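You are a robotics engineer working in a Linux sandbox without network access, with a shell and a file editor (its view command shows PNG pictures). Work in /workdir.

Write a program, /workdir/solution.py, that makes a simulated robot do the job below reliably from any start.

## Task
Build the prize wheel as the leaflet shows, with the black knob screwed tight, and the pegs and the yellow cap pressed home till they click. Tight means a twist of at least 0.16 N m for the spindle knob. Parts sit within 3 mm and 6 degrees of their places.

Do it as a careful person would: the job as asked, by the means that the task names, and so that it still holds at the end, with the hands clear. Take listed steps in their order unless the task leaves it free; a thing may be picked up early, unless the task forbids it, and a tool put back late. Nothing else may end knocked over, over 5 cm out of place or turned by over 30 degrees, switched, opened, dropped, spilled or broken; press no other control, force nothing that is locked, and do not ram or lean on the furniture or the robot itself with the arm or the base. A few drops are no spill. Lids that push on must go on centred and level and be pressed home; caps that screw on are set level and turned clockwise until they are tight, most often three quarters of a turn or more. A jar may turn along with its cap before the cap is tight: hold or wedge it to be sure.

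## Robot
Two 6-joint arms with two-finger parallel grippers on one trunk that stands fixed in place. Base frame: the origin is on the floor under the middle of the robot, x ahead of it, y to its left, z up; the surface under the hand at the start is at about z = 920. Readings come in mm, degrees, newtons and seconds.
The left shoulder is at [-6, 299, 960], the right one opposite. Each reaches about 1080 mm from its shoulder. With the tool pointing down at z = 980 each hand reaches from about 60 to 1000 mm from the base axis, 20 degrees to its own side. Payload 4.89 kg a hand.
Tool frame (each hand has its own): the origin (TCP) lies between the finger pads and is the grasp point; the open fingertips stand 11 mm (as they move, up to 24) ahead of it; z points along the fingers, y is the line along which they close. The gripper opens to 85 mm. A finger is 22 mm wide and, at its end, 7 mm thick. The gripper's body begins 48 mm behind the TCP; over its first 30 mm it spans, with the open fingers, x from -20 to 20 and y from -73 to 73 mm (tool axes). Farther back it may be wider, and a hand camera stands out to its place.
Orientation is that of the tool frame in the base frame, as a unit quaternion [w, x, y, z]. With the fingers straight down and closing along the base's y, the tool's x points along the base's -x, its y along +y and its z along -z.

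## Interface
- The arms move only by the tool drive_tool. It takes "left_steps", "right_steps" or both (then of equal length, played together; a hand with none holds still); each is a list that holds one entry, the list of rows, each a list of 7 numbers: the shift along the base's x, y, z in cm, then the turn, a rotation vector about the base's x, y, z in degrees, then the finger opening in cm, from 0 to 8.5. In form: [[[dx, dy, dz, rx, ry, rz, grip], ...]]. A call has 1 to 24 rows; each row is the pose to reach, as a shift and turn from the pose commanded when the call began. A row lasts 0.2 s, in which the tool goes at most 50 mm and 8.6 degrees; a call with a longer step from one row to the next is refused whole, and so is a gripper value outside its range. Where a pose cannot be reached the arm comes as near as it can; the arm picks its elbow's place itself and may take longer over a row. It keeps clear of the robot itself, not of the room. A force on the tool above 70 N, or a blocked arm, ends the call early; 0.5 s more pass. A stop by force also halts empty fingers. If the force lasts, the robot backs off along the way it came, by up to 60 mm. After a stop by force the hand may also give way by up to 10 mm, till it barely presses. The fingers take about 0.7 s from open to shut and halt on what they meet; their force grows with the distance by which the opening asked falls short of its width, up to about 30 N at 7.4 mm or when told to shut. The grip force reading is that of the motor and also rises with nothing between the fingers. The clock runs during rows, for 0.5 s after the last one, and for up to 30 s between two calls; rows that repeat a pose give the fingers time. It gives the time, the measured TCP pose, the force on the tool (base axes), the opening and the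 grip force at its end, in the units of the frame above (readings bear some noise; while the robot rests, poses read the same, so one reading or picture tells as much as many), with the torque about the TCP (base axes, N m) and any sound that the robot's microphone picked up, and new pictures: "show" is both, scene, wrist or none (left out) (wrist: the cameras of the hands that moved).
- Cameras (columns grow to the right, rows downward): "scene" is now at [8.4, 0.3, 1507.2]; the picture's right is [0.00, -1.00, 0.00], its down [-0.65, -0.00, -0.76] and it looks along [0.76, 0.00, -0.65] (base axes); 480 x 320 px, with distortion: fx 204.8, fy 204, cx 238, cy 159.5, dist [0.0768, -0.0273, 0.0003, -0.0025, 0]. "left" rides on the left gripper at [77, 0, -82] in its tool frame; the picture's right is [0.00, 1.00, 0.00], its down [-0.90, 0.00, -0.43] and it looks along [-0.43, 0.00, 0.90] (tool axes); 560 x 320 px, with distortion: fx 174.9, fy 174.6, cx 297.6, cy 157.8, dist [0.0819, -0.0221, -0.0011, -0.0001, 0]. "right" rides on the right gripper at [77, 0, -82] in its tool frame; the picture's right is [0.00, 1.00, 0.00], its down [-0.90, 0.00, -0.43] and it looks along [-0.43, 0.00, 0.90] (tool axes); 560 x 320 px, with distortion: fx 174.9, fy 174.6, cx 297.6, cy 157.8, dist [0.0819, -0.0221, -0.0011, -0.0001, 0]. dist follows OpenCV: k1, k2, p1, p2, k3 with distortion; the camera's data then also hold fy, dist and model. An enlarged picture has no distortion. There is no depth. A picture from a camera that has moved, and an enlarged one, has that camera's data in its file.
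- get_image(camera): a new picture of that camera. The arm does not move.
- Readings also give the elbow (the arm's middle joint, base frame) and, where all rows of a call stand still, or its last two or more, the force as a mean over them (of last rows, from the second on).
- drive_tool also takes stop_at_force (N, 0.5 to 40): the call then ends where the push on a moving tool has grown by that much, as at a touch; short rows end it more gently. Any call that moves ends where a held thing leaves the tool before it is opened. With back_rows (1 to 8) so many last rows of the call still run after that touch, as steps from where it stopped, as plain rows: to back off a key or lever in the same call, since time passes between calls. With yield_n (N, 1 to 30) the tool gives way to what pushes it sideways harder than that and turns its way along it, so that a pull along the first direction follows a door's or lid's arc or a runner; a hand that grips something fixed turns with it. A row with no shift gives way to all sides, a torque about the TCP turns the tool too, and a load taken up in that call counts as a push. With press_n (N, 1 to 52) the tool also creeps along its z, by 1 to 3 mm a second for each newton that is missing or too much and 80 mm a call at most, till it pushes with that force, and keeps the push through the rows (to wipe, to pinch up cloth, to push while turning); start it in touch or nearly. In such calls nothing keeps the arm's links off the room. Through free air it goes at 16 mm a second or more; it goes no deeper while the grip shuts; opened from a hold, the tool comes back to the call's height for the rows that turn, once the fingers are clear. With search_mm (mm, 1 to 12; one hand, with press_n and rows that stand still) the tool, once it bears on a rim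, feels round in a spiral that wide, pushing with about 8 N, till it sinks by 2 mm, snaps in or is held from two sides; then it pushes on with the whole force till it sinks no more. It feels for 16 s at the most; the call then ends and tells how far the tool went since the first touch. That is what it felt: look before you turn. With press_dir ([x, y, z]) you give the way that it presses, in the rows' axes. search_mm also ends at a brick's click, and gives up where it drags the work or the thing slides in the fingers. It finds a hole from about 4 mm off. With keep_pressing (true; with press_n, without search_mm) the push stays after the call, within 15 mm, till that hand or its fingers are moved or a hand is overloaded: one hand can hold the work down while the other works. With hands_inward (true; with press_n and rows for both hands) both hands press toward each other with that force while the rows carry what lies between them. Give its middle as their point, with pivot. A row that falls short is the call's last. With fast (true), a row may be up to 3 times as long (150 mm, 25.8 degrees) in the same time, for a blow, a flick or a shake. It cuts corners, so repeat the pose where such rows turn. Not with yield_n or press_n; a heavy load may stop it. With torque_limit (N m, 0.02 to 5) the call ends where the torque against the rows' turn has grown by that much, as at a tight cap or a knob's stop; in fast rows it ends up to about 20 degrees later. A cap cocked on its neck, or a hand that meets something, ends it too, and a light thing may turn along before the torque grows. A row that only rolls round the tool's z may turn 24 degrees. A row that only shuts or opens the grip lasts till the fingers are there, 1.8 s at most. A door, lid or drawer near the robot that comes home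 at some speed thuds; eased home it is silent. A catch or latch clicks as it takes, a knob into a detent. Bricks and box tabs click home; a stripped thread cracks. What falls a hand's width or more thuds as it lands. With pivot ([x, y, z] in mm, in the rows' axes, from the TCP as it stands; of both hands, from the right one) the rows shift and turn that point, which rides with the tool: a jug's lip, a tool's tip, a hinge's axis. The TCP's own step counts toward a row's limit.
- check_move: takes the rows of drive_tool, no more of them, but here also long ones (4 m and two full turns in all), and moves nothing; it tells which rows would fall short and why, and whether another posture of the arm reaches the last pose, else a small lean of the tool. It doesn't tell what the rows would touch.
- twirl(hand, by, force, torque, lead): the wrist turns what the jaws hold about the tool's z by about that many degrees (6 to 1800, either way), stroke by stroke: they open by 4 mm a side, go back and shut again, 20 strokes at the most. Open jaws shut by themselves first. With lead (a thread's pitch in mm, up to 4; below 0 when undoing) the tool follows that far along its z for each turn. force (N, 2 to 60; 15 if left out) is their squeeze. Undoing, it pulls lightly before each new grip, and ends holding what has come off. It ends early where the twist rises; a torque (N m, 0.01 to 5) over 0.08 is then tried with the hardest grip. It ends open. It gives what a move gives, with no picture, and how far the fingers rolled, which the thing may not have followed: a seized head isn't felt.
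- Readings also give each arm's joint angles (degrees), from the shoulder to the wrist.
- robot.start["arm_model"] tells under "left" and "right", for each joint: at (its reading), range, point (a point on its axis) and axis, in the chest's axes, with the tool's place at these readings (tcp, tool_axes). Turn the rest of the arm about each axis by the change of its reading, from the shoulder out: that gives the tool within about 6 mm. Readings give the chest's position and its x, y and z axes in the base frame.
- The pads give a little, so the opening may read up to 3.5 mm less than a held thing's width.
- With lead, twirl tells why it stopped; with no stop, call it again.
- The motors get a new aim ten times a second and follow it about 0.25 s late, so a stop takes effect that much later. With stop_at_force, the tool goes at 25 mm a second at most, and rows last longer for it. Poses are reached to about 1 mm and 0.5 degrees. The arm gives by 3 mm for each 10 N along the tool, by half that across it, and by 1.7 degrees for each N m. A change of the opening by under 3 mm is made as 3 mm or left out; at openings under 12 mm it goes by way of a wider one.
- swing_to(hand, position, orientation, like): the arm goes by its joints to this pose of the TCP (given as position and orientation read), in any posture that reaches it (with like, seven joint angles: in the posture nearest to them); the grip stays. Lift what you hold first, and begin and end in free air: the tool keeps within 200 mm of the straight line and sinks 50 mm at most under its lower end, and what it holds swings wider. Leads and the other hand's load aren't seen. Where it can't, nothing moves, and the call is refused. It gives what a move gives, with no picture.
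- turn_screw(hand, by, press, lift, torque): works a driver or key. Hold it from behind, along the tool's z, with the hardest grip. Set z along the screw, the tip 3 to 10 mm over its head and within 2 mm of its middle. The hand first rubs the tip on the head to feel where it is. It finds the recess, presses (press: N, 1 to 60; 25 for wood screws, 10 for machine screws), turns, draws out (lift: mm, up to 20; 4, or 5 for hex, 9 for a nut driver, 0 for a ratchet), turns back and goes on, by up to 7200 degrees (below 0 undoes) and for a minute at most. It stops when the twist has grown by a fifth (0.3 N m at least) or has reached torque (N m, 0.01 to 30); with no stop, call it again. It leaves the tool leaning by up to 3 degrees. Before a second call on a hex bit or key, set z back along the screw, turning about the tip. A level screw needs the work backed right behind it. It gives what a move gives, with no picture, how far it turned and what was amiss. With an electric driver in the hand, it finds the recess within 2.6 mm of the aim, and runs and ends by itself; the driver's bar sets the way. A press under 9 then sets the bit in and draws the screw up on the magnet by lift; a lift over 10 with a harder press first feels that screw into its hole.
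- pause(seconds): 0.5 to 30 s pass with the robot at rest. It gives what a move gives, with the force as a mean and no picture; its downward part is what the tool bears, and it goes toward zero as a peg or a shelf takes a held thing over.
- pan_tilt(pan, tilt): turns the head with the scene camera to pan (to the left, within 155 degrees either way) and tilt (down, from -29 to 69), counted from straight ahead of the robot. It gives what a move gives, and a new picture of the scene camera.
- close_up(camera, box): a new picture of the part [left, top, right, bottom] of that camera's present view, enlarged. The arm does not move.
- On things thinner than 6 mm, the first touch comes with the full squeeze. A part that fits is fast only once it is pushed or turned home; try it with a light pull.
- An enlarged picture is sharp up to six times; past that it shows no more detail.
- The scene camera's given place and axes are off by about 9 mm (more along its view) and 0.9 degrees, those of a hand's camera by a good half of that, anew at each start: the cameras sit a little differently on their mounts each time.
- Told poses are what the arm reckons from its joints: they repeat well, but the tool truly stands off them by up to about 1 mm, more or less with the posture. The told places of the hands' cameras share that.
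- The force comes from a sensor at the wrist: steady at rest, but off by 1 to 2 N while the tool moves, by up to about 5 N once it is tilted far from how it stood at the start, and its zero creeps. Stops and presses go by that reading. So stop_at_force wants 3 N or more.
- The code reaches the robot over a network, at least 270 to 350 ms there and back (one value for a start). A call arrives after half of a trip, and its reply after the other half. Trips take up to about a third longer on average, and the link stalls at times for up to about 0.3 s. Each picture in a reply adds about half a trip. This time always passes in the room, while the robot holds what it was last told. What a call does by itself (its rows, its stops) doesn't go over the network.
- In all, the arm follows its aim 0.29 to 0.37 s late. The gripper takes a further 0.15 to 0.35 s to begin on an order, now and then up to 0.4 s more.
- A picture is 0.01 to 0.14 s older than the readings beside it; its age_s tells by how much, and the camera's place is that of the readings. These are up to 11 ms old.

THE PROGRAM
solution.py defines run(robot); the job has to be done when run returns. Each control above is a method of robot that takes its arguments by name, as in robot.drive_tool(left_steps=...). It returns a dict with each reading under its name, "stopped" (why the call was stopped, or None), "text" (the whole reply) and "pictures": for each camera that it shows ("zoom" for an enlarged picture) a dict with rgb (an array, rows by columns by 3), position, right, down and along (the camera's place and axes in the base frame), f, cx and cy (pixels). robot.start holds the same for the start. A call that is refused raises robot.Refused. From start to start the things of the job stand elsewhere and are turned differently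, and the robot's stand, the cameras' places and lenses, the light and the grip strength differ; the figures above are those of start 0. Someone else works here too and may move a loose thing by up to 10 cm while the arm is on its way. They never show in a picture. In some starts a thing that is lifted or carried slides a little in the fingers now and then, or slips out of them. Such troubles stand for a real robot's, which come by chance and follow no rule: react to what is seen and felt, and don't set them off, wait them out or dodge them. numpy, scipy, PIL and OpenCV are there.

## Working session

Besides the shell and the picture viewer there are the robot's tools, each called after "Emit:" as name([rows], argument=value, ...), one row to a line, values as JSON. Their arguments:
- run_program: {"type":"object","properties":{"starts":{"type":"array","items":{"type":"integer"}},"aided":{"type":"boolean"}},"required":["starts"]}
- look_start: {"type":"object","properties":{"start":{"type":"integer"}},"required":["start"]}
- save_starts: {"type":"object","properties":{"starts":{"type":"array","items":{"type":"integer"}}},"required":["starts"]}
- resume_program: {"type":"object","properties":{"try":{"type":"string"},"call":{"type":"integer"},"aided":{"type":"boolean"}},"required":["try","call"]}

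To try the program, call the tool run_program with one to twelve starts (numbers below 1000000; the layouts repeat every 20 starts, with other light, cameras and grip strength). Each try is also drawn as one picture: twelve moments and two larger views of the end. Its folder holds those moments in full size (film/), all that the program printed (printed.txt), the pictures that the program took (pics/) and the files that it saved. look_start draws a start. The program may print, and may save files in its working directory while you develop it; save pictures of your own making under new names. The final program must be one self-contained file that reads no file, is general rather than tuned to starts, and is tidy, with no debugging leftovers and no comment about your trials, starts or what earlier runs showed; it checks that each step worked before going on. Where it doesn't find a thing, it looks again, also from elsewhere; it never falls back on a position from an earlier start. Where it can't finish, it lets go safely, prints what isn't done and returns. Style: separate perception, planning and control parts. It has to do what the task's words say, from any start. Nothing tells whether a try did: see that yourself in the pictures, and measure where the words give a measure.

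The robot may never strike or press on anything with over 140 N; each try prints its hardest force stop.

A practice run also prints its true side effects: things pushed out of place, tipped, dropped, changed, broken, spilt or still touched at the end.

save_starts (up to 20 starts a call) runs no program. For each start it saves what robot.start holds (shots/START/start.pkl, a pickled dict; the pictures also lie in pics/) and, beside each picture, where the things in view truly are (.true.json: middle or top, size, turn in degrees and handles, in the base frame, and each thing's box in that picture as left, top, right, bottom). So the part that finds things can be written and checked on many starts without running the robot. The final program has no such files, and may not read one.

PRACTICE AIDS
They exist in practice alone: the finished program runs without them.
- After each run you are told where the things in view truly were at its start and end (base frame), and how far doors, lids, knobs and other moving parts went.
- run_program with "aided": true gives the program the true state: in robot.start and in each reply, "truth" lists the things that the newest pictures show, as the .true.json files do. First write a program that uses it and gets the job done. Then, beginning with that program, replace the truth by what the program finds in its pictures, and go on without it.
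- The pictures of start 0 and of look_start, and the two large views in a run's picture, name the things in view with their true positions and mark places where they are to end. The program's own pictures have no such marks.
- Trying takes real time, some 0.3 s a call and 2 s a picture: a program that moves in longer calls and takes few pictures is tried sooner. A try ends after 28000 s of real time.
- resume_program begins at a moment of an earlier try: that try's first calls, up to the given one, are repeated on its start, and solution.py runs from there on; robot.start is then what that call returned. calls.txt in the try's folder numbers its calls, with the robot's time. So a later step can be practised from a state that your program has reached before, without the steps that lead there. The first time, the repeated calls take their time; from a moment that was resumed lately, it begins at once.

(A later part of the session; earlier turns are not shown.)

```bash
cd /workdir; cat src/15_kit.py; cat dev/logger.py; sed -i "s/^    aims=\[\]/    aims=[]; kind='?'/" dev/summ.py; cd dev; python summ.py 025
```

```text
# ======================================================================================
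# The kit and the leaflet's steps
# ======================================================================================

@dataclass(eq=False)
class Kind:
    """A kind of part. Its frame has the origin in the middle of its foot and z up, as built."""
    name: str
    shape: Shape
    colour: str
    width: float = 0.0          # between the fingers
    tip: float = 0.0            # how far above its foot the fingers end
    grip_x: float = 0.0         # where along its x they hold it
    flats: float = 0.0          # turn from one pair of flats to the next (0: round)
    period: float = 0.0         # turn after which it fits its seat again (0: any)
    holder: Shape = None        # what it is laid out in
    raised: float = 0.0         # how far that holder lifts it off the board
    two_sided: bool = False     # whether it is the same either way up

    @cached_property
    def height(self):
        return self.shape.hull[:, 2].max()

    @cached_property
    def middle(self):
        return self.shape.hull.mean(0) * [1, 1, 0] + self.height / 2 * Z

    @cached_property
    def spine(self):
        """Points 1 mm apart, midway between the lines along which the pads can touch it."""
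        points = self.grip_x * X + np.arange(0.5, self.height)[:, None] * Z
        return points[np.abs(self.shape.distance(points + self.width / 2 * Y)) < 0.3]


SOCKET_X = 102.0
PEG_HOLES = [turn((30 + 60 * k) * Z) @ (68 * X) + 10 * Z for k in range(6)]

PLINTH = Kind("plinth", Shape(
    [Block(rectangle(88.8, 59.8, 29), 0, 11.8, foot=False), Round([(5, 12, 1), (5, 69, 1)]),
     Round([(4, 69, 0), (4, 80, 0), (3, 81, 1)]), Block(rectangle(11.2, 11.2, SOCKET_X), 12, 34)],
    lines=square_mouth(6.3, 34, SOCKET_X), spacing=2), "black", period=360,
    holder=Shape([Block(rectangle(54, 70, 29), 0, 9), Block(rectangle(99, 36, 29), 0, 9)]))
BEARING = Kind("bearing", Shape([Round([(15, 0.4, 1), (15, 19.6, 1)])],
                                rings=[(0 * Z, 5.6), (20 * Z, 5.6)]),
               "yellow", width=30, tip=4, two_sided=True)
WHEEL = Kind("wheel", Shape(
    [Round([(80, 0, 0), (80, 9.7, 1)]), Round([(19, 10, 1), (19, 27.5, 1)])],
    rings=[(27.6 * Z, 5.25), (10 * Z, 76.8)] + [(hole, 3.6) for hole in PEG_HOLES],
    lines=[Pose.upright(10 * Z, heading(hole)).place([(22, side, 0), (64, side, 0)])
           for hole in PEG_HOLES for side in (-0.45, 0.45)], spacing=4),
    "blue", width=38, tip=13, period=360)
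PLATE = Kind("hub plate", Shape([Round([(22, 0.4, 1), (22, 7.6, 1)])], rings=[(8 * Z, 5.6)]),
             "green", width=44, tip=-4, holder=Shape([Round([(10, 0, 0), (10, 8, 0)])]),
             raised=8, two_sided=True)
KNOB = Kind("knob", Shape([Round([(16, 0, 1), (16, 13.5, 1), (15.4, 13.6, 0), (15.4, 18.5, 0),
                                  (14.4, 20, 1), (2, 23, 0)])], rings=[(0 * Z, 4.2)]),
            "black", width=32, tip=6)
PEG = Kind("peg", Shape([Round([(3.5, 0, 1), (3.5, 9, 0)]),
                         Round([(6.5, 9, 1), (6.5, 30, 1), (4.5, 32, 1)])], spacing=1),
           "grey", width=13, tip=14, holder=Shape([Round([(10, 0, 1), (10, 9, 1)])]))
POST = Kind("post", Shape([Block(rectangle(6, 6), 0, 59), Block(rectangle(4, 4), 59, 69.5),
                           Round([(3.3, 69.5, 0), (3.3, 78.5, 1), (2.2, 80, 1)])], spacing=1),
            "grey", width=12, tip=36, flats=90, period=90,
            holder=Shape([Block(rectangle(11, 11), 0, 18)]))
ARROW = Kind("arrow", Shape([Block([(-50, 0), (-28, -12), (12, -12), (12, 12), (-28, 12)], 0, 10)],
                            lines=square_mouth(4.5, 10)),
             "red", width=24, tip=1.5, grip_x=-8, flats=180, period=360, raised=8,
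             holder=Shape([Block(rectangle(3, 20, x), 0, 8) for x in (-28, -8)]), two_sided=True)
CAP = Kind("cap", Shape([Round([(9, 0, 1), (9, 10.5, 1), (9, 14, 1), (5, 17, 0)])],
                        rings=[(0 * Z, 3.7)], spacing=1),
           "yellow", width=18, tip=3.5)
SMALL_PARTS = (BEARING, PLATE, KNOB, PEG, POST, ARROW, CAP)


@dataclass(eq=False)
class Step:
    kind: Kind
    carrier: Kind               # the part it goes on or into
    seat: np.ndarray            # its place in the carrier's frame
    depth: float                # how far above that place it first meets the carrier
    clicks: bool = False


STEPS = [Step(BEARING, PLINTH, 12 * Z, 69),
         Step(WHEEL, PLINTH, 32 * Z, 49),
         Step(PLATE, PLINTH, 60 * Z, 21),
         Step(KNOB, PLINTH, 69.3 * Z, 11.7),
         *[Step(PEG, WHEEL, hole - 9 * Z, 9, clicks=True) for hole in PEG_HOLES],
         Step(POST, PLINTH, SOCKET_X * X + 12 * Z, 22),
         Step(ARROW, POST, 59 * Z, 21),
         Step(CAP, POST, 70 * Z, 10, clicks=True)]


def in_kit(kind):
    return sum(step.kind is kind for step in STEPS)


OPEN = 85.0                     # the gripper's widest opening


def fingertip(opening):
    """How far the fingertips stand ahead of the TCP."""
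    return 24.0 - 0.93 * (57.15 - np.sqrt(57.15 ** 2 - (opening / 2 - 5) ** 2))


def pad_middle(opening):
    """The middle of the square at the pads' end, in the tool frame."""
    return (fingertip(opening) - 11) * Z


def gripper_boxes(opening):
    """The gripper as boxes (x range, y range, z range) in the tool frame."""
    tip, gap = fingertip(opening), opening / 2
    finger = [((-11, 11), (gap, gap + 7), (tip - 38, tip)),
              ((-8, 8), (gap + 7, gap + 14), (tip - 38, tip - 7)),
              ((-19, 19), (gap, gap + 34), (tip - 62, tip - 39)),
              ((-19, 19), (gap, 73), (-95, tip - 62))]
    mirrored = [(x, (-y[1], -y[0]), z) for x, y, z in finger]
    body = [((-20, 20), (-30, 30), (-95, -48)), ((-54, -30), (-20, 20), (-120, -76)),
            ((62, 100), (-22, 22), (-112, -76)), ((-40, 40), (-40, 40), (-290, -100))]
    return finger + mirrored + body


def gripper_shape(opening):
    """The gripper, as it hides things from its own camera."""
    return Shape([Block([(x[0], y[0]), (x[1], y[0]), (x[1], y[1]), (x[0], y[1])], *z)
                  for x, y, z in gripper_boxes(opening)[:9]])


# ---- development logger (not part of the final program)
import pickle as _pickle, traceback as _tb, sys as _sys
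class _Logged:
    def __init__(s,robot):
        s._r=robot; s.start=robot.start; s.Refused=robot.Refused; s.log=[]; s.last=robot.start; s.notes=[]; s.pics=0; s.trace=open('trace.txt','w')
    def __getattr__(s,name):
        def call(**k):
            r=getattr(s._r,name)(**k)
            if 'left_position' in r: s.last=r
            s.log.append((name,k,{a:b for a,b in r.items()},{a:b for a,b in s.last.items() if a not in('pictures','text','truth')}))
            who=[f.name for f in _tb.extract_stack()[:-1] if f.name not in('<module>','_run_code','_run_module_as_main','run','<lambda>','persist','build','drive','move','mount','enlarge','look','w','send','_b','f','_pr','_m','call')][-3:]
            if name=='close_up': s.pics+=1; s.say('pic',s.pics-1,k['camera'],'/'.join(who))
            elif name=='drive_tool':
                h='left' if 'left_steps' in k else 'right'
                s.say('/'.join(who),h[0],'t',r['t'],'p',r[h+'_position'],'F',r[h+'_contact_force'],'Mz',r[h+'_moment'][2],'w',r[h+'_grip_width'],{a:b for a,b in k.items() if 'steps' not in a and a!='press_dir'} or '',(r['stopped'] or '').split('): ')[-1].replace('the force on the tool changed by as much as was asked','TOUCH').replace('the commanded pose is now the measured pose','')[:90],r.get('heard',''))
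            return r
        return call
    def say(s,*a): print(len(s.log),*a,file=s.trace,flush=True)
    def save(s):
        out=[]
        for n,k,r,last in s.log:
            r=dict(r)
            r['pictures']={c:{a:b for a,b in p.items() if a!='rgb'} for c,p in r.get('pictures',{}).items()}
            out.append((n,k,r,last))
        _pickle.dump((s.start,out,s.notes),open('log2.pkl','wb'))
np.set_printoptions(suppress=True,legacy='1.25')
_KINDS=(PLINTH,WHEEL)+SMALL_PARTS
_refine=refine
def refine(view,shape,start,freedom,blockers=(),frame=None,reach=1.6):
    m=_refine(view,shape,start,freedom,blockers,frame,reach)
    name=next((k.name for k in _KINDS if k.shape is shape),None); by=_sys._getframe(1).f_code.co_name
    if by=='<listcomp>': by=_sys._getframe(2).f_code.co_name
    if name and by not in('explain_standing','fit_fallen','see_parts'):
        bl=[(next((k.name for k in _KINDS if k.shape is s),None) or next(('holder '+k.name for k in _KINDS if k.holder is s),None),p.p,p.R) for s,p in blockers]
        LOG.notes.append(dict(pic=view.index,by=by,name=name,start=(start.p,start.R),pose=(m.pose.p,m.pose.R),support=m.support,camera=(view.camera.p,view.camera.R),blockers=bl))
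        if by not in('fit_wheel','fit_plinth'): LOG.say('   fit',by,name,'pic',view.index,m.pose.p.round(2),turn_vector(m.pose.R).round(1),'d',(m.pose.p-start.p).round(2),round(m.support,2))
    return m
_vinit=View.__init__
def _vi(self,*a,**k):
    _vinit(self,*a,**k); self.index=LOG.pics-1
View.__init__=_vi
def _traced(owner,name,show):
    f=getattr(owner,name) if owner else globals()[name]
    def w(*a,**k):
        r=f(*a,**k); LOG.say('  >',name,show(a,r)); return r
    setattr(owner,name,w) if owner else globals().__setitem__(name,w)
_traced(Builder,'gap',lambda a,r:round(r,2))
_traced(Builder,'aim',lambda a,r:(r.p.round(2),round(r.yaw,1),'held',a[0].holding.pose.p.round(2)))
_traced(None,'fit_wheel',lambda a,r:(r.pose.p.round(2),round(r.pose.yaw,1),round(r.support,2)))
_traced(None,'plan_grip',lambda a,r:(a[2].kind.name,r and '%s y%d t%d s%d gap%.0f %s'%(r.side[0],r.yaw,r.tilt,r.shift,r.gap,'direct'*r.direct+'END'*r.endwise)))
_traced(None,'calibrate',lambda a,r:(r[0].p.round(2),turn_vector(r[0].R).round(2),r[1].p.round(2),round(r[2],2)))
_traced(World,'notice',lambda a,r:' '.join('%s(%d,%d,%d)l%d/%.2f'%(t.kind.name[:5],*t.centre,t.pose.lean,t.score) for t in a[0].loose[::-1]))
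_traced(Finder,'measure',lambda a,r:(a[1].kind.name,a[1].centre.round(1),'lean',round(a[1].pose.lean),round(heading(a[1].pose.R[:,2]))))
_traced(Fetcher,'measure_held',lambda a,r:r)
_traced(None,'plan_rest',lambda a,r:r and (r.p.round(),r.R[:,2].round(2)))
_traced(None,'fit_on_seat',lambda a,r:r and (r.p-a[2].p).round(1))
_build=Builder.build
def _b(self):
    global BUILDER
    BUILDER=self
    try: _build(self)
    except Setback: raise
    except Exception: print(_tb.format_exc()); raise
Builder.build=_b
_sinit=Setback.__init__
def _si(self,*a): _sinit(self,*a); LOG.say('!!! SETBACK',*a)
Setback.__init__=_si
_run=run
def run(robot):
    global LOG
    LOG=_Logged(robot)
    global print
    import builtins
    def print(*a,**k):
        if not str(a[0]).startswith('Setback'): builtins.print(*a,**k)
    try: _run(LOG)
    except Exception: print(_tb.format_exc())
    finally: LOG.save(); print('t',LOG.last['t'])
SNAPS=[]
def _plain(t): return (t.kind.name,t.pose.p,t.pose.R,t.score,t.set_down)
def _snap(owner,name):
    f=getattr(owner,name)
    def w(self,a,*r):
        world=BUILDER.world; arm=BUILDER.arm
        SNAPS.append(dict(what=name,pic=LOG.pics-(name=='notice'),call=len(LOG.log),mount=(arm.mount.p,arm.mount.R),level=world.level,board=(world.board[0].p,world.board[0].R,*world.board[1:]),strays=[k.name for k in world.strays],thing=_plain(a) if name=='measure' else None,**{n:[_plain(t) for t in getattr(world,n)] for n in('built','loose','holders')}))
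        return f(self,a,*r)
    setattr(owner,name,w)
_snap(World,'notice'); _snap(Finder,'measure')
_save=_Logged.save
def _sv(s): _save(s); _pickle.dump(SNAPS,open('snaps.pkl','wb'))
_Logged.save=_sv
025_start100 t 598.7 clicks 19 30 30 19 19 24 24 | Mz -0.2 -0.2 | aims ????????????? | searches 0 | heard []
025_start101 t 670.7 clicks 24 24 30 30 24 30 19 | Mz -0.27 | aims ????????????? | searches 1 | heard []
025_start102 t 701.5 clicks 30 30 19 30 19 30 19 | Mz -0.2 -0.19 | aims ???????????????? | searches 1 | heard []
     160 peg won't go in
025_start103 t 734.8 clicks 19 24 30 24 30 24 14 | Mz -0.11 -0.17 | aims ????????????? | searches 1 | heard []
     293 cap slipped 
025_start104 t 636.3 clicks 24 19 19 24 19 19 24 | Mz -0.09 -0.24 | aims ????????????? | searches 0 | heard []
     266 arrow slid in fingers
025_start105 t 725.8 clicks 30 19 24 24 19 19 24 | Mz -0.2 -0.28 | aims ????????????? | searches 0 | heard []
     205 peg slipped  | 275 post slid in fingers
025_start106 t 638.5 clicks 19 19 24 19 19 24 24 | Mz -0.29 | aims ????????????? | searches 1 | heard []
025_start107 t 831.7 clicks 24 24 19 30 24 30 14 | Mz -0.18 -0.14 | aims ???????????????? | searches 0 | heard []
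     202 peg won't go in | 263 peg slipped 
025_start108 t 692.9 clicks 38 24 30 19 30 38 14 | Mz -0.17 -0.14 | aims ????????????? | searches 0 | heard []
     291 cap slid in fingers
025_start109 t 614.8 clicks 19 19 30 30 19 24 14 | Mz -0.3 | aims ????????????? | searches 0 | heard []
```

```bash
cd /workdir; for s in 103 107 108 109; do echo == $s; grep -n -E "screw_on|tighten|regrip" runs/025_start$s/trace.txt | tail -12 | cut -c1-220; done; cat src/60_arm.py; ls runs/025_start107
```

```text
== 103
197:118 screw_on/regrip/roll l t 269.1 p [592.5, 102.2, 1036.1] F [0.2, -0.2, -0.6] Mz 0.03 w 41.6   
198:119 screw_on/regrip/set_opening l t 270.8 p [592.5, 102.2, 1036.3] F [0.1, -0.2, -0.3] Mz 0.03 w 31.2   
199:120 insert/screw_on/roll l t 274.5 p [592.5, 102.3, 1035.4] F [-0.2, -0.1, -1.2] Mz 0.06 w 31.2 {'torque_limit': 0.12}  
200:121 screw_on/regrip/set_opening l t 276.0 p [592.5, 102.2, 1035.4] F [0.0, -0.3, -0.7] Mz 0.03 w 42.5   
201:122 screw_on/regrip/roll l t 279.7 p [592.5, 102.3, 1035.2] F [0.2, -0.1, 0.1] Mz 0.03 w 42.5   
202:123 screw_on/regrip/set_opening l t 281.8 p [592.4, 102.2, 1035.2] F [0.3, 0.0, 0.0] Mz 0.06 w 31.7   
203:124 insert/screw_on/roll l t 284.8 p [592.4, 102.1, 1034.4] F [0.3, -0.2, -0.8] Mz -0.11 w 31.9 {'torque_limit': 0.12} the torque grew by the amount asked; the commanded pose is now the measured one 
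205:125 tighten/regrip/set_opening l t 286.3 p [592.4, 102.1, 1034.4] F [0.2, -0.6, -0.7] Mz 0.05 w 42.0   
206:126 tighten/regrip/roll l t 287.9 p [592.3, 102.0, 1034.4] F [-0.6, -0.2, -0.7] Mz 0.04 w 42.0   
207:127 tighten/regrip/set_opening l t 289.6 p [592.2, 102.0, 1034.5] F [-0.5, -0.2, -0.6] Mz 0.02 w 31.2   
208:128 screw_on/tighten/roll l t 294.3 p [592.1, 102.0, 1034.5] F [0.2, -0.1, -0.3] Mz -0.11 w 31.2 {'torque_limit': 0.23} the torque grew by the amount asked; the commanded pose is now the measured one 
209:129 screw_on/tighten/roll l t 295.5 p [592.1, 102.0, 1034.5] F [0.0, 0.5, 0.2] Mz -0.17 w 31.2 {'torque_limit': 0.1} the torque grew by the amount asked; the commanded pose is now the measured one 
== 107
205:122 screw_on/regrip/roll r t 286.2 p [642.9, 51.2, 1037.5] F [0.1, 0.0, 0.8] Mz 0.01 w 41.5   
206:123 screw_on/regrip/set_opening r t 287.9 p [643.1, 51.5, 1037.0] F [-0.1, -0.3, 0.1] Mz 0.0 w 30.8   
207:124 insert/screw_on/roll r t 292.0 p [643.3, 51.2, 1036.1] F [-0.5, 0.7, 0.6] Mz 0.0 w 30.8 {'torque_limit': 0.12}  
208:125 screw_on/regrip/set_opening r t 293.6 p [643.3, 51.2, 1036.1] F [-0.6, 0.1, 0.4] Mz -0.01 w 42.4   
209:126 screw_on/regrip/roll r t 297.3 p [643.2, 51.1, 1036.5] F [-0.2, -0.1, 0.6] Mz 0.01 w 42.4   
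210:127 screw_on/regrip/set_opening r t 299.6 p [643.2, 51.3, 1036.5] F [-0.2, 0.2, 0.3] Mz 0.03 w 31.2   
211:128 insert/screw_on/roll r t 302.7 p [643.8, 51.3, 1035.8] F [0.4, 0.7, 0.4] Mz -0.21 w 30.8 {'torque_limit': 0.12} the torque grew by the amount asked; the commanded pose is now the measured one 
213:129 tighten/regrip/set_opening r t 304.2 p [643.8, 51.3, 1035.9] F [-0.1, -0.3, 0.7] Mz 0.04 w 42.4   
214:130 tighten/regrip/roll r t 306.1 p [643.5, 51.0, 1035.8] F [0.5, -0.6, 0.7] Mz 0.01 w 42.4   
215:131 tighten/regrip/set_opening r t 308.1 p [643.2, 51.0, 1035.7] F [0.3, 0.0, 0.5] Mz 0.02 w 31.2   
216:132 screw_on/tighten/roll r t 309.4 p [643.2, 51.2, 1035.7] F [0.4, -0.9, 1.0] Mz -0.18 w 31.2 {'torque_limit': 0.26} the torque grew by the amount asked; the commanded pose is now the measured one 
217:133 screw_on/tighten/roll r t 310.7 p [643.2, 51.2, 1035.7] F [0.1, -0.7, 0.0] Mz -0.14 w 31.2 {'torque_limit': 0.1} the torque grew by the amount asked; the commanded pose is now the measured one 
== 108
196:116 screw_on/regrip/roll l t 283.0 p [592.9, 52.7, 1037.0] F [0.0, -0.1, -0.1] Mz 0.0 w 42.8   
197:117 screw_on/regrip/set_opening l t 285.5 p [592.9, 52.6, 1037.1] F [-0.1, -0.2, 0.2] Mz 0.0 w 31.2   
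198:118 insert/screw_on/roll l t 289.4 p [592.5, 52.6, 1036.0] F [0.2, -0.7, -0.5] Mz 0.02 w 31.2 {'torque_limit': 0.12}  
199:119 screw_on/regrip/set_opening l t 291.1 p [592.5, 52.6, 1036.0] F [0.0, 0.1, -0.3] Mz -0.02 w 42.5   
200:120 screw_on/regrip/roll l t 294.9 p [592.7, 52.7, 1035.7] F [-0.2, -0.4, -0.9] Mz -0.01 w 42.5   
201:121 screw_on/regrip/set_opening l t 297.5 p [592.7, 52.7, 1035.7] F [0.5, 0.2, -0.5] Mz 0.02 w 31.5   
202:122 insert/screw_on/roll l t 300.8 p [592.9, 52.3, 1035.0] F [0.3, -0.6, -0.6] Mz -0.1 w 31.2 {'torque_limit': 0.12} the torque grew by the amount asked; the commanded pose is now the measured one 
204:123 tighten/regrip/set_opening l t 302.4 p [592.9, 52.4, 1035.1] F [0.5, -0.7, -0.2] Mz 0.0 w 42.5   
205:124 tighten/regrip/roll l t 304.4 p [592.7, 52.7, 1035.0] F [0.4, -0.2, 0.0] Mz -0.01 w 42.5   
206:125 tighten/regrip/set_opening l t 306.0 p [592.8, 52.5, 1035.2] F [0.1, -0.6, -0.1] Mz 0.0 w 31.2   
207:126 screw_on/tighten/roll l t 307.5 p [592.8, 52.5, 1035.1] F [0.5, 0.0, 0.1] Mz -0.17 w 31.2 {'torque_limit': 0.26} the torque grew by the amount asked; the commanded pose is now the measured one 
208:127 screw_on/tighten/roll l t 308.8 p [592.8, 52.5, 1035.1] F [1.1, 0.1, -0.5] Mz -0.14 w 31.2 {'torque_limit': 0.1} the torque grew by the amount asked; the commanded pose is now the measured one 
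== 109
198:117 screw_on/regrip/set_opening r t 277.2 p [643.8, 2.8, 1039.1] F [0.0, 0.0, -0.4] Mz -0.02 w 42.4   
199:118 screw_on/regrip/roll r t 280.9 p [643.9, 1.9, 1038.5] F [-0.1, 0.0, 0.0] Mz -0.01 w 42.4   
200:119 screw_on/regrip/set_opening r t 282.7 p [643.8, 1.9, 1038.8] F [-0.3, -0.5, 0.3] Mz 0.0 w 31.2   
201:120 insert/screw_on/roll r t 286.4 p [643.2, 2.9, 1037.9] F [-1.3, 2.2, -0.9] Mz 0.03 w 31.2 {'torque_limit': 0.12}  
202:121 screw_on/regrip/set_opening r t 288.0 p [643.5, 2.4, 1037.9] F [0.3, -0.1, -0.5] Mz 0.0 w 42.4   
203:122 screw_on/regrip/roll r t 291.7 p [644.1, 2.2, 1037.5] F [0.2, -0.1, -0.2] Mz 0.01 w 42.4   
204:123 screw_on/regrip/set_opening r t 293.9 p [644.1, 2.1, 1037.6] F [-0.2, -0.7, 0.3] Mz 0.0 w 31.6   
205:124 insert/screw_on/roll r t 296.9 p [641.9, 2.3, 1037.0] F [0.8, 0.2, -0.1] Mz -0.26 w 30.8 {'torque_limit': 0.12} the torque grew by the amount asked; the commanded pose is now the measured one 
207:125 tighten/regrip/set_opening r t 298.4 p [641.9, 2.2, 1037.0] F [0.0, 0.0, 0.1] Mz -0.02 w 42.4   
208:126 tighten/regrip/roll r t 300.2 p [641.6, 2.7, 1036.8] F [-0.5, 0.3, 0.3] Mz -0.01 w 42.4   
209:127 tighten/regrip/set_opening r t 302.4 p [642.6, 2.2, 1037.1] F [2.7, -0.8, 0.3] Mz 0.0 w 31.6   
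210:128 screw_on/tighten/roll r t 303.7 p [642.5, 2.1, 1037.1] F [-0.6, 0.0, 0.1] Mz -0.3 w 32.0 {'torque_limit': 0.26} the torque grew by the amount asked; the commanded pose is now the measured one 


# ======================================================================================
# Control
# ======================================================================================

GIVE = 0.3          # mm per N by which the arm gives along the tool
MOST_ROWS = 24


class Setback(Exception):
    """Something went wrong that another go may mend."""


def pose_of(reply, side):
    w, x, y, z = reply[side + "_orientation"]
    return Pose(reply[side + "_position"], Rotation.from_quat([x, y, z, w]).as_matrix())


def enlarge(robot, name, lens, camera, points, margin):
    """An enlarged picture round the points; lens is any plain picture of that camera."""
    size = np.array(lens["rgb"].shape[1::-1])
    low, high = np.zeros(2), size
    if points is not None:
        seen = camera.local(points)
        depth = np.maximum(seen[:, 2:], 30.0)
        flat = seen[:, :2] / depth
        squared = np.minimum((flat ** 2).sum(1, keepdims=True), 2.0)
        k1, k2 = lens.get("dist", (0, 0))[:2]
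        distorted = flat * (1 + k1 * squared + k2 * squared ** 2)
        pixels = [lens["cx"], lens["cy"]] + lens["f"] * distorted
        spare = margin * lens["f"] / depth
        low, high = (pixels - spare).min(0), (pixels + spare).max(0)
    half = size / 2 * np.clip(((high - low) / size).max(), 1 / 6, 1)
    middle = np.clip((low + high) / 2, half, size - half)
    box = [int(round(value)) for value in (*(middle - half), *(middle + half))]
    return robot.close_up(camera=name, box=box)["pictures"]["zoom"]


class Arm:
    """One arm with its gripper and camera."""

    def __init__(self, robot, side):
        self.robot, self.side = robot, side
        start = robot.start
        self.reach = Reach(start["arm_model"][side], np.array(start["chest position"]))
        self.reply = start
        self.aim = self.pose
        self.opening = min(self.width, OPEN)
        self.lens = start["pictures"][side]
        self.told_camera = self.pose.inverse() @ View(self.lens).told
        self.mount = None
        self.clicked = False
        self.tare()

    @property
    def pose(self):
        return pose_of(self.reply, self.side)

    @property
    def width(self):
        return float(self.reply[self.side + "_grip_width"])

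    @property
    def let_slip(self):
        return "left the tool" in str(self.reply.get("stopped"))

    def tare(self):
        """Takes the present readings of force and moment as those of free air."""
        self.rest = np.array(self.reply[self.side + "_contact_force"], float)
        self.rest_moment = self.reply[self.side + "_moment"][2]

    @property
    def force(self):
        return self.reply[self.side + "_contact_force"] - self.rest

    @property
    def twist(self):
        """The moment (N m) with which the hand turns what it holds clockwise, seen from above."""
        return float(self.rest_moment - self.reply[self.side + "_moment"][2])

    @property
    def camera(self):
        """The camera's pose in the tool frame."""
        return self.told_camera @ (self.mount or Pose())

    def drive(self, steps, **options):
        """Plays (pose, opening) steps; returns why they were stopped, or None."""
        for first in range(0, len(steps), MOST_ROWS):
            part = steps[first:first + MOST_ROWS]
            rows = [[float(value) for value in (*(pose.p - self.aim.p) / 10,
                                                *turn_vector(pose.R @ self.aim.R.T), opening / 10)]
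                    for pose, opening in part]
            if self.send(rows, *part[-1], options):
                return self.reply["stopped"]
        return None

    def send(self, rows, goal, opening, options):
        """One call of the robot; returns why it was stopped, or None."""
        try:
            self.reply = self.robot.drive_tool(**{self.side + "_steps": [rows]}, **options)
        except self.robot.Refused as refusal:
            raise Setback(f"a move was refused ({refusal})") from refusal
        self.aim, self.opening = goal, opening
        self.clicked |= any(word in str(self.reply.get("heard")) for word in ("snap", "click"))
        self.follow(options)
        return self.reply["stopped"]

    def follow(self, options):
        """Keeps aim equal to the pose that the robot counts the next rows from."""
        pose, stopped = self.pose, self.reply["stopped"]
        if stopped and "row's line" in stopped:
            self.aim = Pose([*self.aim.p[:2], pose.p[2]], self.aim.R)
        elif stopped:
            self.aim = pose
        elif "press_n" in options:
            self.aim = Pose([*self.aim.p[:2], pose.p[2] - GIVE * self.force[2]], self.aim.R)
        elif np.linalg.norm(self.force) < 3:
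            drift = turn_vector(pose.R @ self.aim.R.T)
            share = 0.2 if np.linalg.norm(pose.p - self.aim.p) < 1.5 else 1.0
            self.aim = Pose(self.aim.p + share * (pose.p - self.aim.p),
                            turn(share * drift) @ self.aim.R)

    def move(self, *waypoints, opening=None, step=45.0, **options):
        """Goes through the waypoints, at most step mm a row."""
        opening = self.opening if opening is None else opening
        poses = []
        for a, b in zip((self.aim, *waypoints), waypoints):
            poses += self.reach.between(a, b, step)
        return self.drive([(pose, opening) for pose in poses], **options)

    def unload(self):
        """Lets go of the push that the hand puts on what it touches."""
        if np.linalg.norm(self.force) > 3:
            self.move(self.aim.shifted(self.force * GIVE * [0.5, 0.5, 1]))

    def roll(self, angle, rise=0.0, row=23.0, **options):
        """Turns the plumb tool about its own axis, anticlockwise as seen from above."""
        count = max(int(np.ceil(abs(angle) / row)), 1)
        shares = np.arange(1, count + 1) / count
        rows = [[0.0, 0.0, float(rise * s / 10), 0.0, 0.0, float(angle * s), self.opening / 10]
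                for s in shares]
        goal = self.aim.turned(angle * Z, self.aim.p).shifted(rise * Z)
        return self.send(rows, goal, self.opening, options)

    def set_opening(self, opening):
        self.drive([(self.aim, opening)])

    def press(self, force, **options):
        """Pushes straight down with that force."""
        rows = 2 if "search_mm" in options else 4
        return self.drive([(self.aim, self.opening)] * rows, press_n=float(force),
                          press_dir=[0, 0, -1], **options)

    def look(self, points=None, margin=10.0):
        """A view of the hand's camera, enlarged round the points."""
        picture = enlarge(self.robot, self.side, self.lens, self.pose @ self.camera,
                          None if points is None else np.atleast_2d(points), margin)
        return View(picture, self.mount, (gripper_shape(self.width), self.pose))
calls.txt
film
film.png
log2.pkl
pics
printed.txt
snaps.pkl
solution.py
trace.txt
```

```bash
cd /workdir; for s in 101 103 107; do echo == $s; grep -n -E "fit_wheel|calibrate |plinth|measure \('wheel|plan_grip \('wheel|> aim" runs/025_start$s/trace.txt | head -32 | cut -c1-170; done
```

```text
== 101
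6:6   > fit_wheel (array([606.58, 208.97, 940.31]), 179.8, 0.98)
9:8   > fit_wheel (array([606.96, 209.8 , 940.33]), 179.8, 0.93)
12:10   > fit_wheel (array([609.3 , 208.68, 940.04]), 179.9, 0.94)
15:12   > fit_wheel (array([606.43, 209.44, 939.87]), 179.6, 0.95)
18:14   > fit_wheel (array([605.04, 207.43, 940.55]), 179.8, 0.94)
19:14   > calibrate (array([-3.17,  0.73,  1.5 ]), array([0.11, 0.23, 0.11]), array([607.41, 207.33, 939.2 ]), 0.24)
25:19   > fit_wheel (array([604.98, 211.5 , 943.24]), 180.0, 0.89)
28:21   > fit_wheel (array([605.21, 211.96, 944.11]), 179.9, 0.93)
31:23   > fit_wheel (array([610.91, 211.18, 944.58]), -180.0, 0.92)
34:25   > fit_wheel (array([603.63, 210.99, 944.28]), -180.0, 0.93)
37:27   > fit_wheel (array([602.37, 206.68, 944.05]), 179.9, 0.92)
38:27   > calibrate (array([-4.19, -2.45,  2.64]), array([ 0.  , -0.18, -0.15]), array([607.45, 207.43, 940.77]), 0.15)
41:29    fit inspect plinth pic 12 [592.2    2.2  940.77] [ 0.   0.  -0.1] d [ 0.29 -0.39  0.  ] 0.9
44:31   > fit_wheel (array([607.08, 207.03, 941.  ]), -179.5, 0.93)
50:34    fit inspect plinth pic 14 [591.81   2.32 939.2 ] [ 0.   0.  -0.2] d [-0.4   0.12  0.  ] 0.88
66:43    fit fit_entry plinth pic 17 [592.43   2.28 939.2 ] [ 0.   0.  -0.2] d [-0.18 -0.03  0.  ] 0.77
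67:43   > aim (array([592.43,   2.28, 951.2 ]), -15.2, 'held', array([-0.29,  0.73, 27.2 ]))
78:49    fit inspect plinth pic 18 [591.85   2.89 939.2 ] [ 0.   0.  -0.1] d [0.05 0.57 0.  ] 0.82
80:49   > plan_grip ('wheel', 'l y180 t0 s0 gap7 direct')
83:51   > fit_wheel (array([607.21, 207.45, 939.45]), -0.2, 0.93)
87:52   > measure ('wheel', array([607.3, 207.5, 953. ]), 'lean', 0, 0)
98:59    fit fit_entry plinth pic 21 [591.45   0.49 939.2 ] [ 0.   0.  -0.1] d [0. 0. 0.] 0.0
99:59   > aim (array([591.85,   2.89, 971.2 ]), -0.1, 'held', array([ 0.02,  0.  , 35.5 ]))
122:70    fit inspect plinth pic 22 [592.84   2.68 939.2 ] [ 0.   0.  -0.2] d [ 0.99 -0.2   0.  ] 0.9
144:80    fit fit_entry plinth pic 25 [592.14   2.62 939.2 ] [ 0.   0.  -0.2] d [ 0.1  -0.06  0.  ] 0.77
145:80   > aim (array([592.14,   2.62, 999.2 ]), -30.2, 'held', array([ 0.23,  0.38, 16.9 ]))
156:86    fit inspect plinth pic 26 [591.82   2.63 939.2 ] [ 0.   0.  -0.2] d [-1.02 -0.05  0.  ] 0.91
164:89    fit inspect plinth pic 27 [592.19   2.69 940.77] [ 0.   0.  -0.2] d [0.37 0.06 0.  ] 0.89
190:102    fit fit_entry plinth pic 32 [592.12   2.97 940.77] [ 0.   0.  -0.2] d [-0.47 -0.12  0.  ] 0.66
191:102   > aim (array([ 592.12,    2.97, 1010.07]), -45.2, 'held', array([-0.15,  0.83, 29.22]))
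235:141    fit inspect plinth pic 33 [591.58   3.44 940.77] [ 0.   0.  -0.8] d [-0.61  0.75  0.  ] 0.84
256:150   > aim (array([649.55,  39.8 , 973.77]), 18.1, 'held', array([ 0.78,  0.67, 38.03]))
== 103
6:6   > fit_wheel (array([605.83, 303.24, 941.55]), 179.8, 0.99)
9:8   > fit_wheel (array([606.22, 303.19, 942.02]), 179.9, 0.92)
12:10   > fit_wheel (array([603.37, 306.23, 942.33]), 179.9, 0.93)
15:12   > fit_wheel (array([604.64, 303.34, 941.34]), -180.0, 0.93)
18:14   > fit_wheel (array([610.45, 304.68, 941.49]), 179.8, 0.94)
19:14   > calibrate (array([ 4.81, -1.68,  2.94]), array([-0.32, -0.23, -0.22]), array([607.16, 306.89, 938.95]), 0.11)
25:19   > fit_wheel (array([608.89, 309.47, 936.17]), 180.0, 0.92)
28:21   > fit_wheel (array([608.98, 310.38, 937.22]), -180.0, 0.95)
31:23   > fit_wheel (array([612.1 , 306.82, 937.34]), -179.9, 0.93)
34:25   > fit_wheel (array([609.82, 310.97, 939.3 ]), 179.9, 0.95)
37:27   > fit_wheel (array([604.53, 308.86, 937.98]), 180.0, 0.94)
38:27   > calibrate (array([-2.99, -2.31, -4.23]), array([-0.1 ,  0.2 ,  0.14]), array([608.01, 306.45, 940.45]), 0.26)
41:29    fit inspect plinth pic 12 [592.48 101.33 940.45] [ 0.  0. -0.] d [ 0.43 -0.22  0.  ] 0.89
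48:34    fit inspect plinth pic 14 [592.04 102.14 938.95] [ 0.   0.  -0.1] d [-0.45  0.81  0.  ] 0.9
51:36   > fit_wheel (array([607.03, 306.73, 938.89]), 179.9, 0.98)
69:45    fit fit_entry plinth pic 18 [592.1  102.02 938.95] [ 0.   0.  -0.1] d [ 0.06 -0.12  0.  ] 0.79
70:45   > aim (array([592.1 , 102.02, 950.95]), -15.1, 'held', array([-0.86,  0.05, 27.45]))
81:51    fit inspect plinth pic 19 [591.64 102.15 938.95] [ 0.   0.  -0.1] d [-0.4   0.01  0.  ] 0.79
83:51   > plan_grip ('wheel', 'l y225 t0 s0 gap7 direct')
86:53   > fit_wheel (array([607.29, 306.85, 939.02]), 180.0, 0.95)
90:54   > measure ('wheel', array([607.3, 306.9, 952.7]), 'lean', 0, 0)
102:62    fit fit_entry plinth pic 22 [591.81 102.55 938.95] [ 0.   0.  -0.1] d [ 0.17 -0.    0.  ] 0.91
103:62   > aim (array([591.81, 102.55, 970.95]), -0.1, 'held', array([-0.54, -0.47, 36.05]))
114:68    fit inspect plinth pic 23 [591.87 102.6  938.95] [ 0.   0.  -0.2] d [0.23 0.45 0.  ] 0.92
135:77    fit fit_entry plinth pic 26 [592.04 101.89 938.95] [ 0.   0.  -0.2] d [0.18 0.08 0.  ] 0.87
136:77   > aim (array([592.04, 101.89, 998.95]), -15.2, 'held', array([-0.27, -0.25, 17.45]))
147:83    fit inspect plinth pic 27 [591.74 101.98 938.95] [ 0.  0. -0.] d [-0.13 -0.63  0.  ] 0.91
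167:92    fit fit_entry plinth pic 30 [592.36 101.83 938.95] [ 0.  0. -0.] d [ 0.23 -0.15  0.  ] 0.74
168:92   > aim (array([ 592.36,  101.83, 1008.25]), 15.0, 'held', array([-0.23, -0.47, 29.25]))
213:132    fit inspect plinth pic 31 [591.05 101.87 938.95] [ 0.  0. -0.] d [-0.69 -0.11  0.  ] 0.91
234:141   > aim (array([651.22, 135.9 , 971.95]), 14.9, 'held', array([-0.27, -0.6 , 37.85]))
246:150    fit inspect plinth pic 35 [591.14 102.14 938.95] [ 0.   0.  -0.1] d [0.09 0.27 0.  ] 0.91
== 107
6:6   > fit_wheel (array([661.66, 256.82, 934.12]), 179.5, 0.98)
9:8   > fit_wheel (array([661.93, 257.09, 934.19]), 179.6, 0.92)
12:10   > fit_wheel (array([659.14, 252.37, 933.63]), 179.6, 0.92)
15:12   > fit_wheel (array([663.36, 257.39, 937.09]), 179.5, 0.93)
18:14   > fit_wheel (array([658.49, 261.05, 934.58]), 179.5, 0.92)
19:14   > calibrate (array([-2.28, -2.82, -6.16]), array([-0.15,  0.51, -0.23]), array([657.26, 257.05, 938.7 ]), 0.18)
25:19   > fit_wheel (array([659.81, 262.04, 939.52]), -179.4, 0.92)
28:21   > fit_wheel (array([659.69, 262.09, 940.33]), -179.5, 0.97)
31:23   > fit_wheel (array([663.06, 256.38, 939.65]), -179.4, 0.93)
34:25   > fit_wheel (array([660.62, 261.03, 941.62]), -179.6, 0.95)
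37:27   > fit_wheel (array([653.91, 260.81, 939.27]), -179.5, 0.93)
38:27   > calibrate (array([-1.42, -2.71, -2.05]), array([ 0.42, -0.33,  0.42]), array([658.16, 256.37, 939.7 ]), 0.2)
41:29    fit inspect plinth pic 12 [642.76  51.36 939.7 ] [ 0.  0. -0.] d [ 1.17 -0.91  0.  ] 0.9
44:31   > fit_wheel (array([657.74, 256.93, 939.01]), -179.7, 0.94)
49:34    fit inspect plinth pic 14 [641.81  52.18 938.7 ] [ 0.  0. -0.] d [-0.95  0.83  0.  ] 0.88
52:36   > fit_wheel (array([657.03, 257.02, 938.43]), 180.0, 0.99)
70:45    fit fit_entry plinth pic 18 [642.    51.92 938.7 ] [ 0.  0. -0.] d [ 0.19 -0.26  0.  ] 0.78
71:45   > aim (array([642.  ,  51.92, 950.7 ]), -15.0, 'held', array([ 0.34, -0.23, 26.9 ]))
82:51    fit inspect plinth pic 19 [641.62  52.04 938.7 ] [ 0.   0.  -0.1] d [-0.19 -0.14  0.  ] 0.88
84:51   > plan_grip ('wheel', 'l y210 t0 s0 gap7 direct')
87:53   > fit_wheel (array([657.24, 256.78, 938.69]), -180.0, 0.92)
91:54   > measure ('wheel', array([657.3, 256.9, 952.5]), 'lean', 0, 0)
103:62    fit fit_entry plinth pic 22 [642.24  52.89 938.7 ] [ 0.   0.  -0.1] d [0.23 0.05 0.  ] 1.0
104:62   > aim (array([642.24,  52.89, 970.7 ]), -0.1, 'held', array([-1.79, -0.08, 35.8 ]))
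115:68    fit inspect plinth pic 23 [641.95  52.81 938.7 ] [ 0.   0.  -0.3] d [0.33 0.76 0.  ] 0.88
137:78    fit fit_entry plinth pic 26 [642.22  52.09 938.7 ] [ 0.   0.  -0.3] d [-0.13  0.08  0.  ] 0.82
138:78   > aim (array([642.22,  52.09, 998.7 ]), -15.3, 'held', array([-0.46, -0.19, 18.1 ]))
149:84    fit inspect plinth pic 27 [641.46  51.99 938.7 ] [ 0.  0. -0.] d [-0.49 -0.82  0.  ] 0.88
157:87    fit inspect plinth pic 28 [642.92  51.99 939.7 ] [ 0.   0.  -0.3] d [1.46 0.01 0.  ] 0.91
175:96    fit fit_entry plinth pic 31 [643.16  51.96 939.7 ] [ 0.   0.  -0.3] d [-0.16 -0.04  0.  ] 0.73
176:96   > aim (array([ 643.16,   51.96, 1009.  ]), 14.7, 'held', array([-1.07,  0.44, 29.19]))
221:136    fit inspect plinth pic 32 [642.14  51.99 939.7 ] [ 0.   0.  -0.5] d [-0.78 -0.    0.  ] 0.89
```

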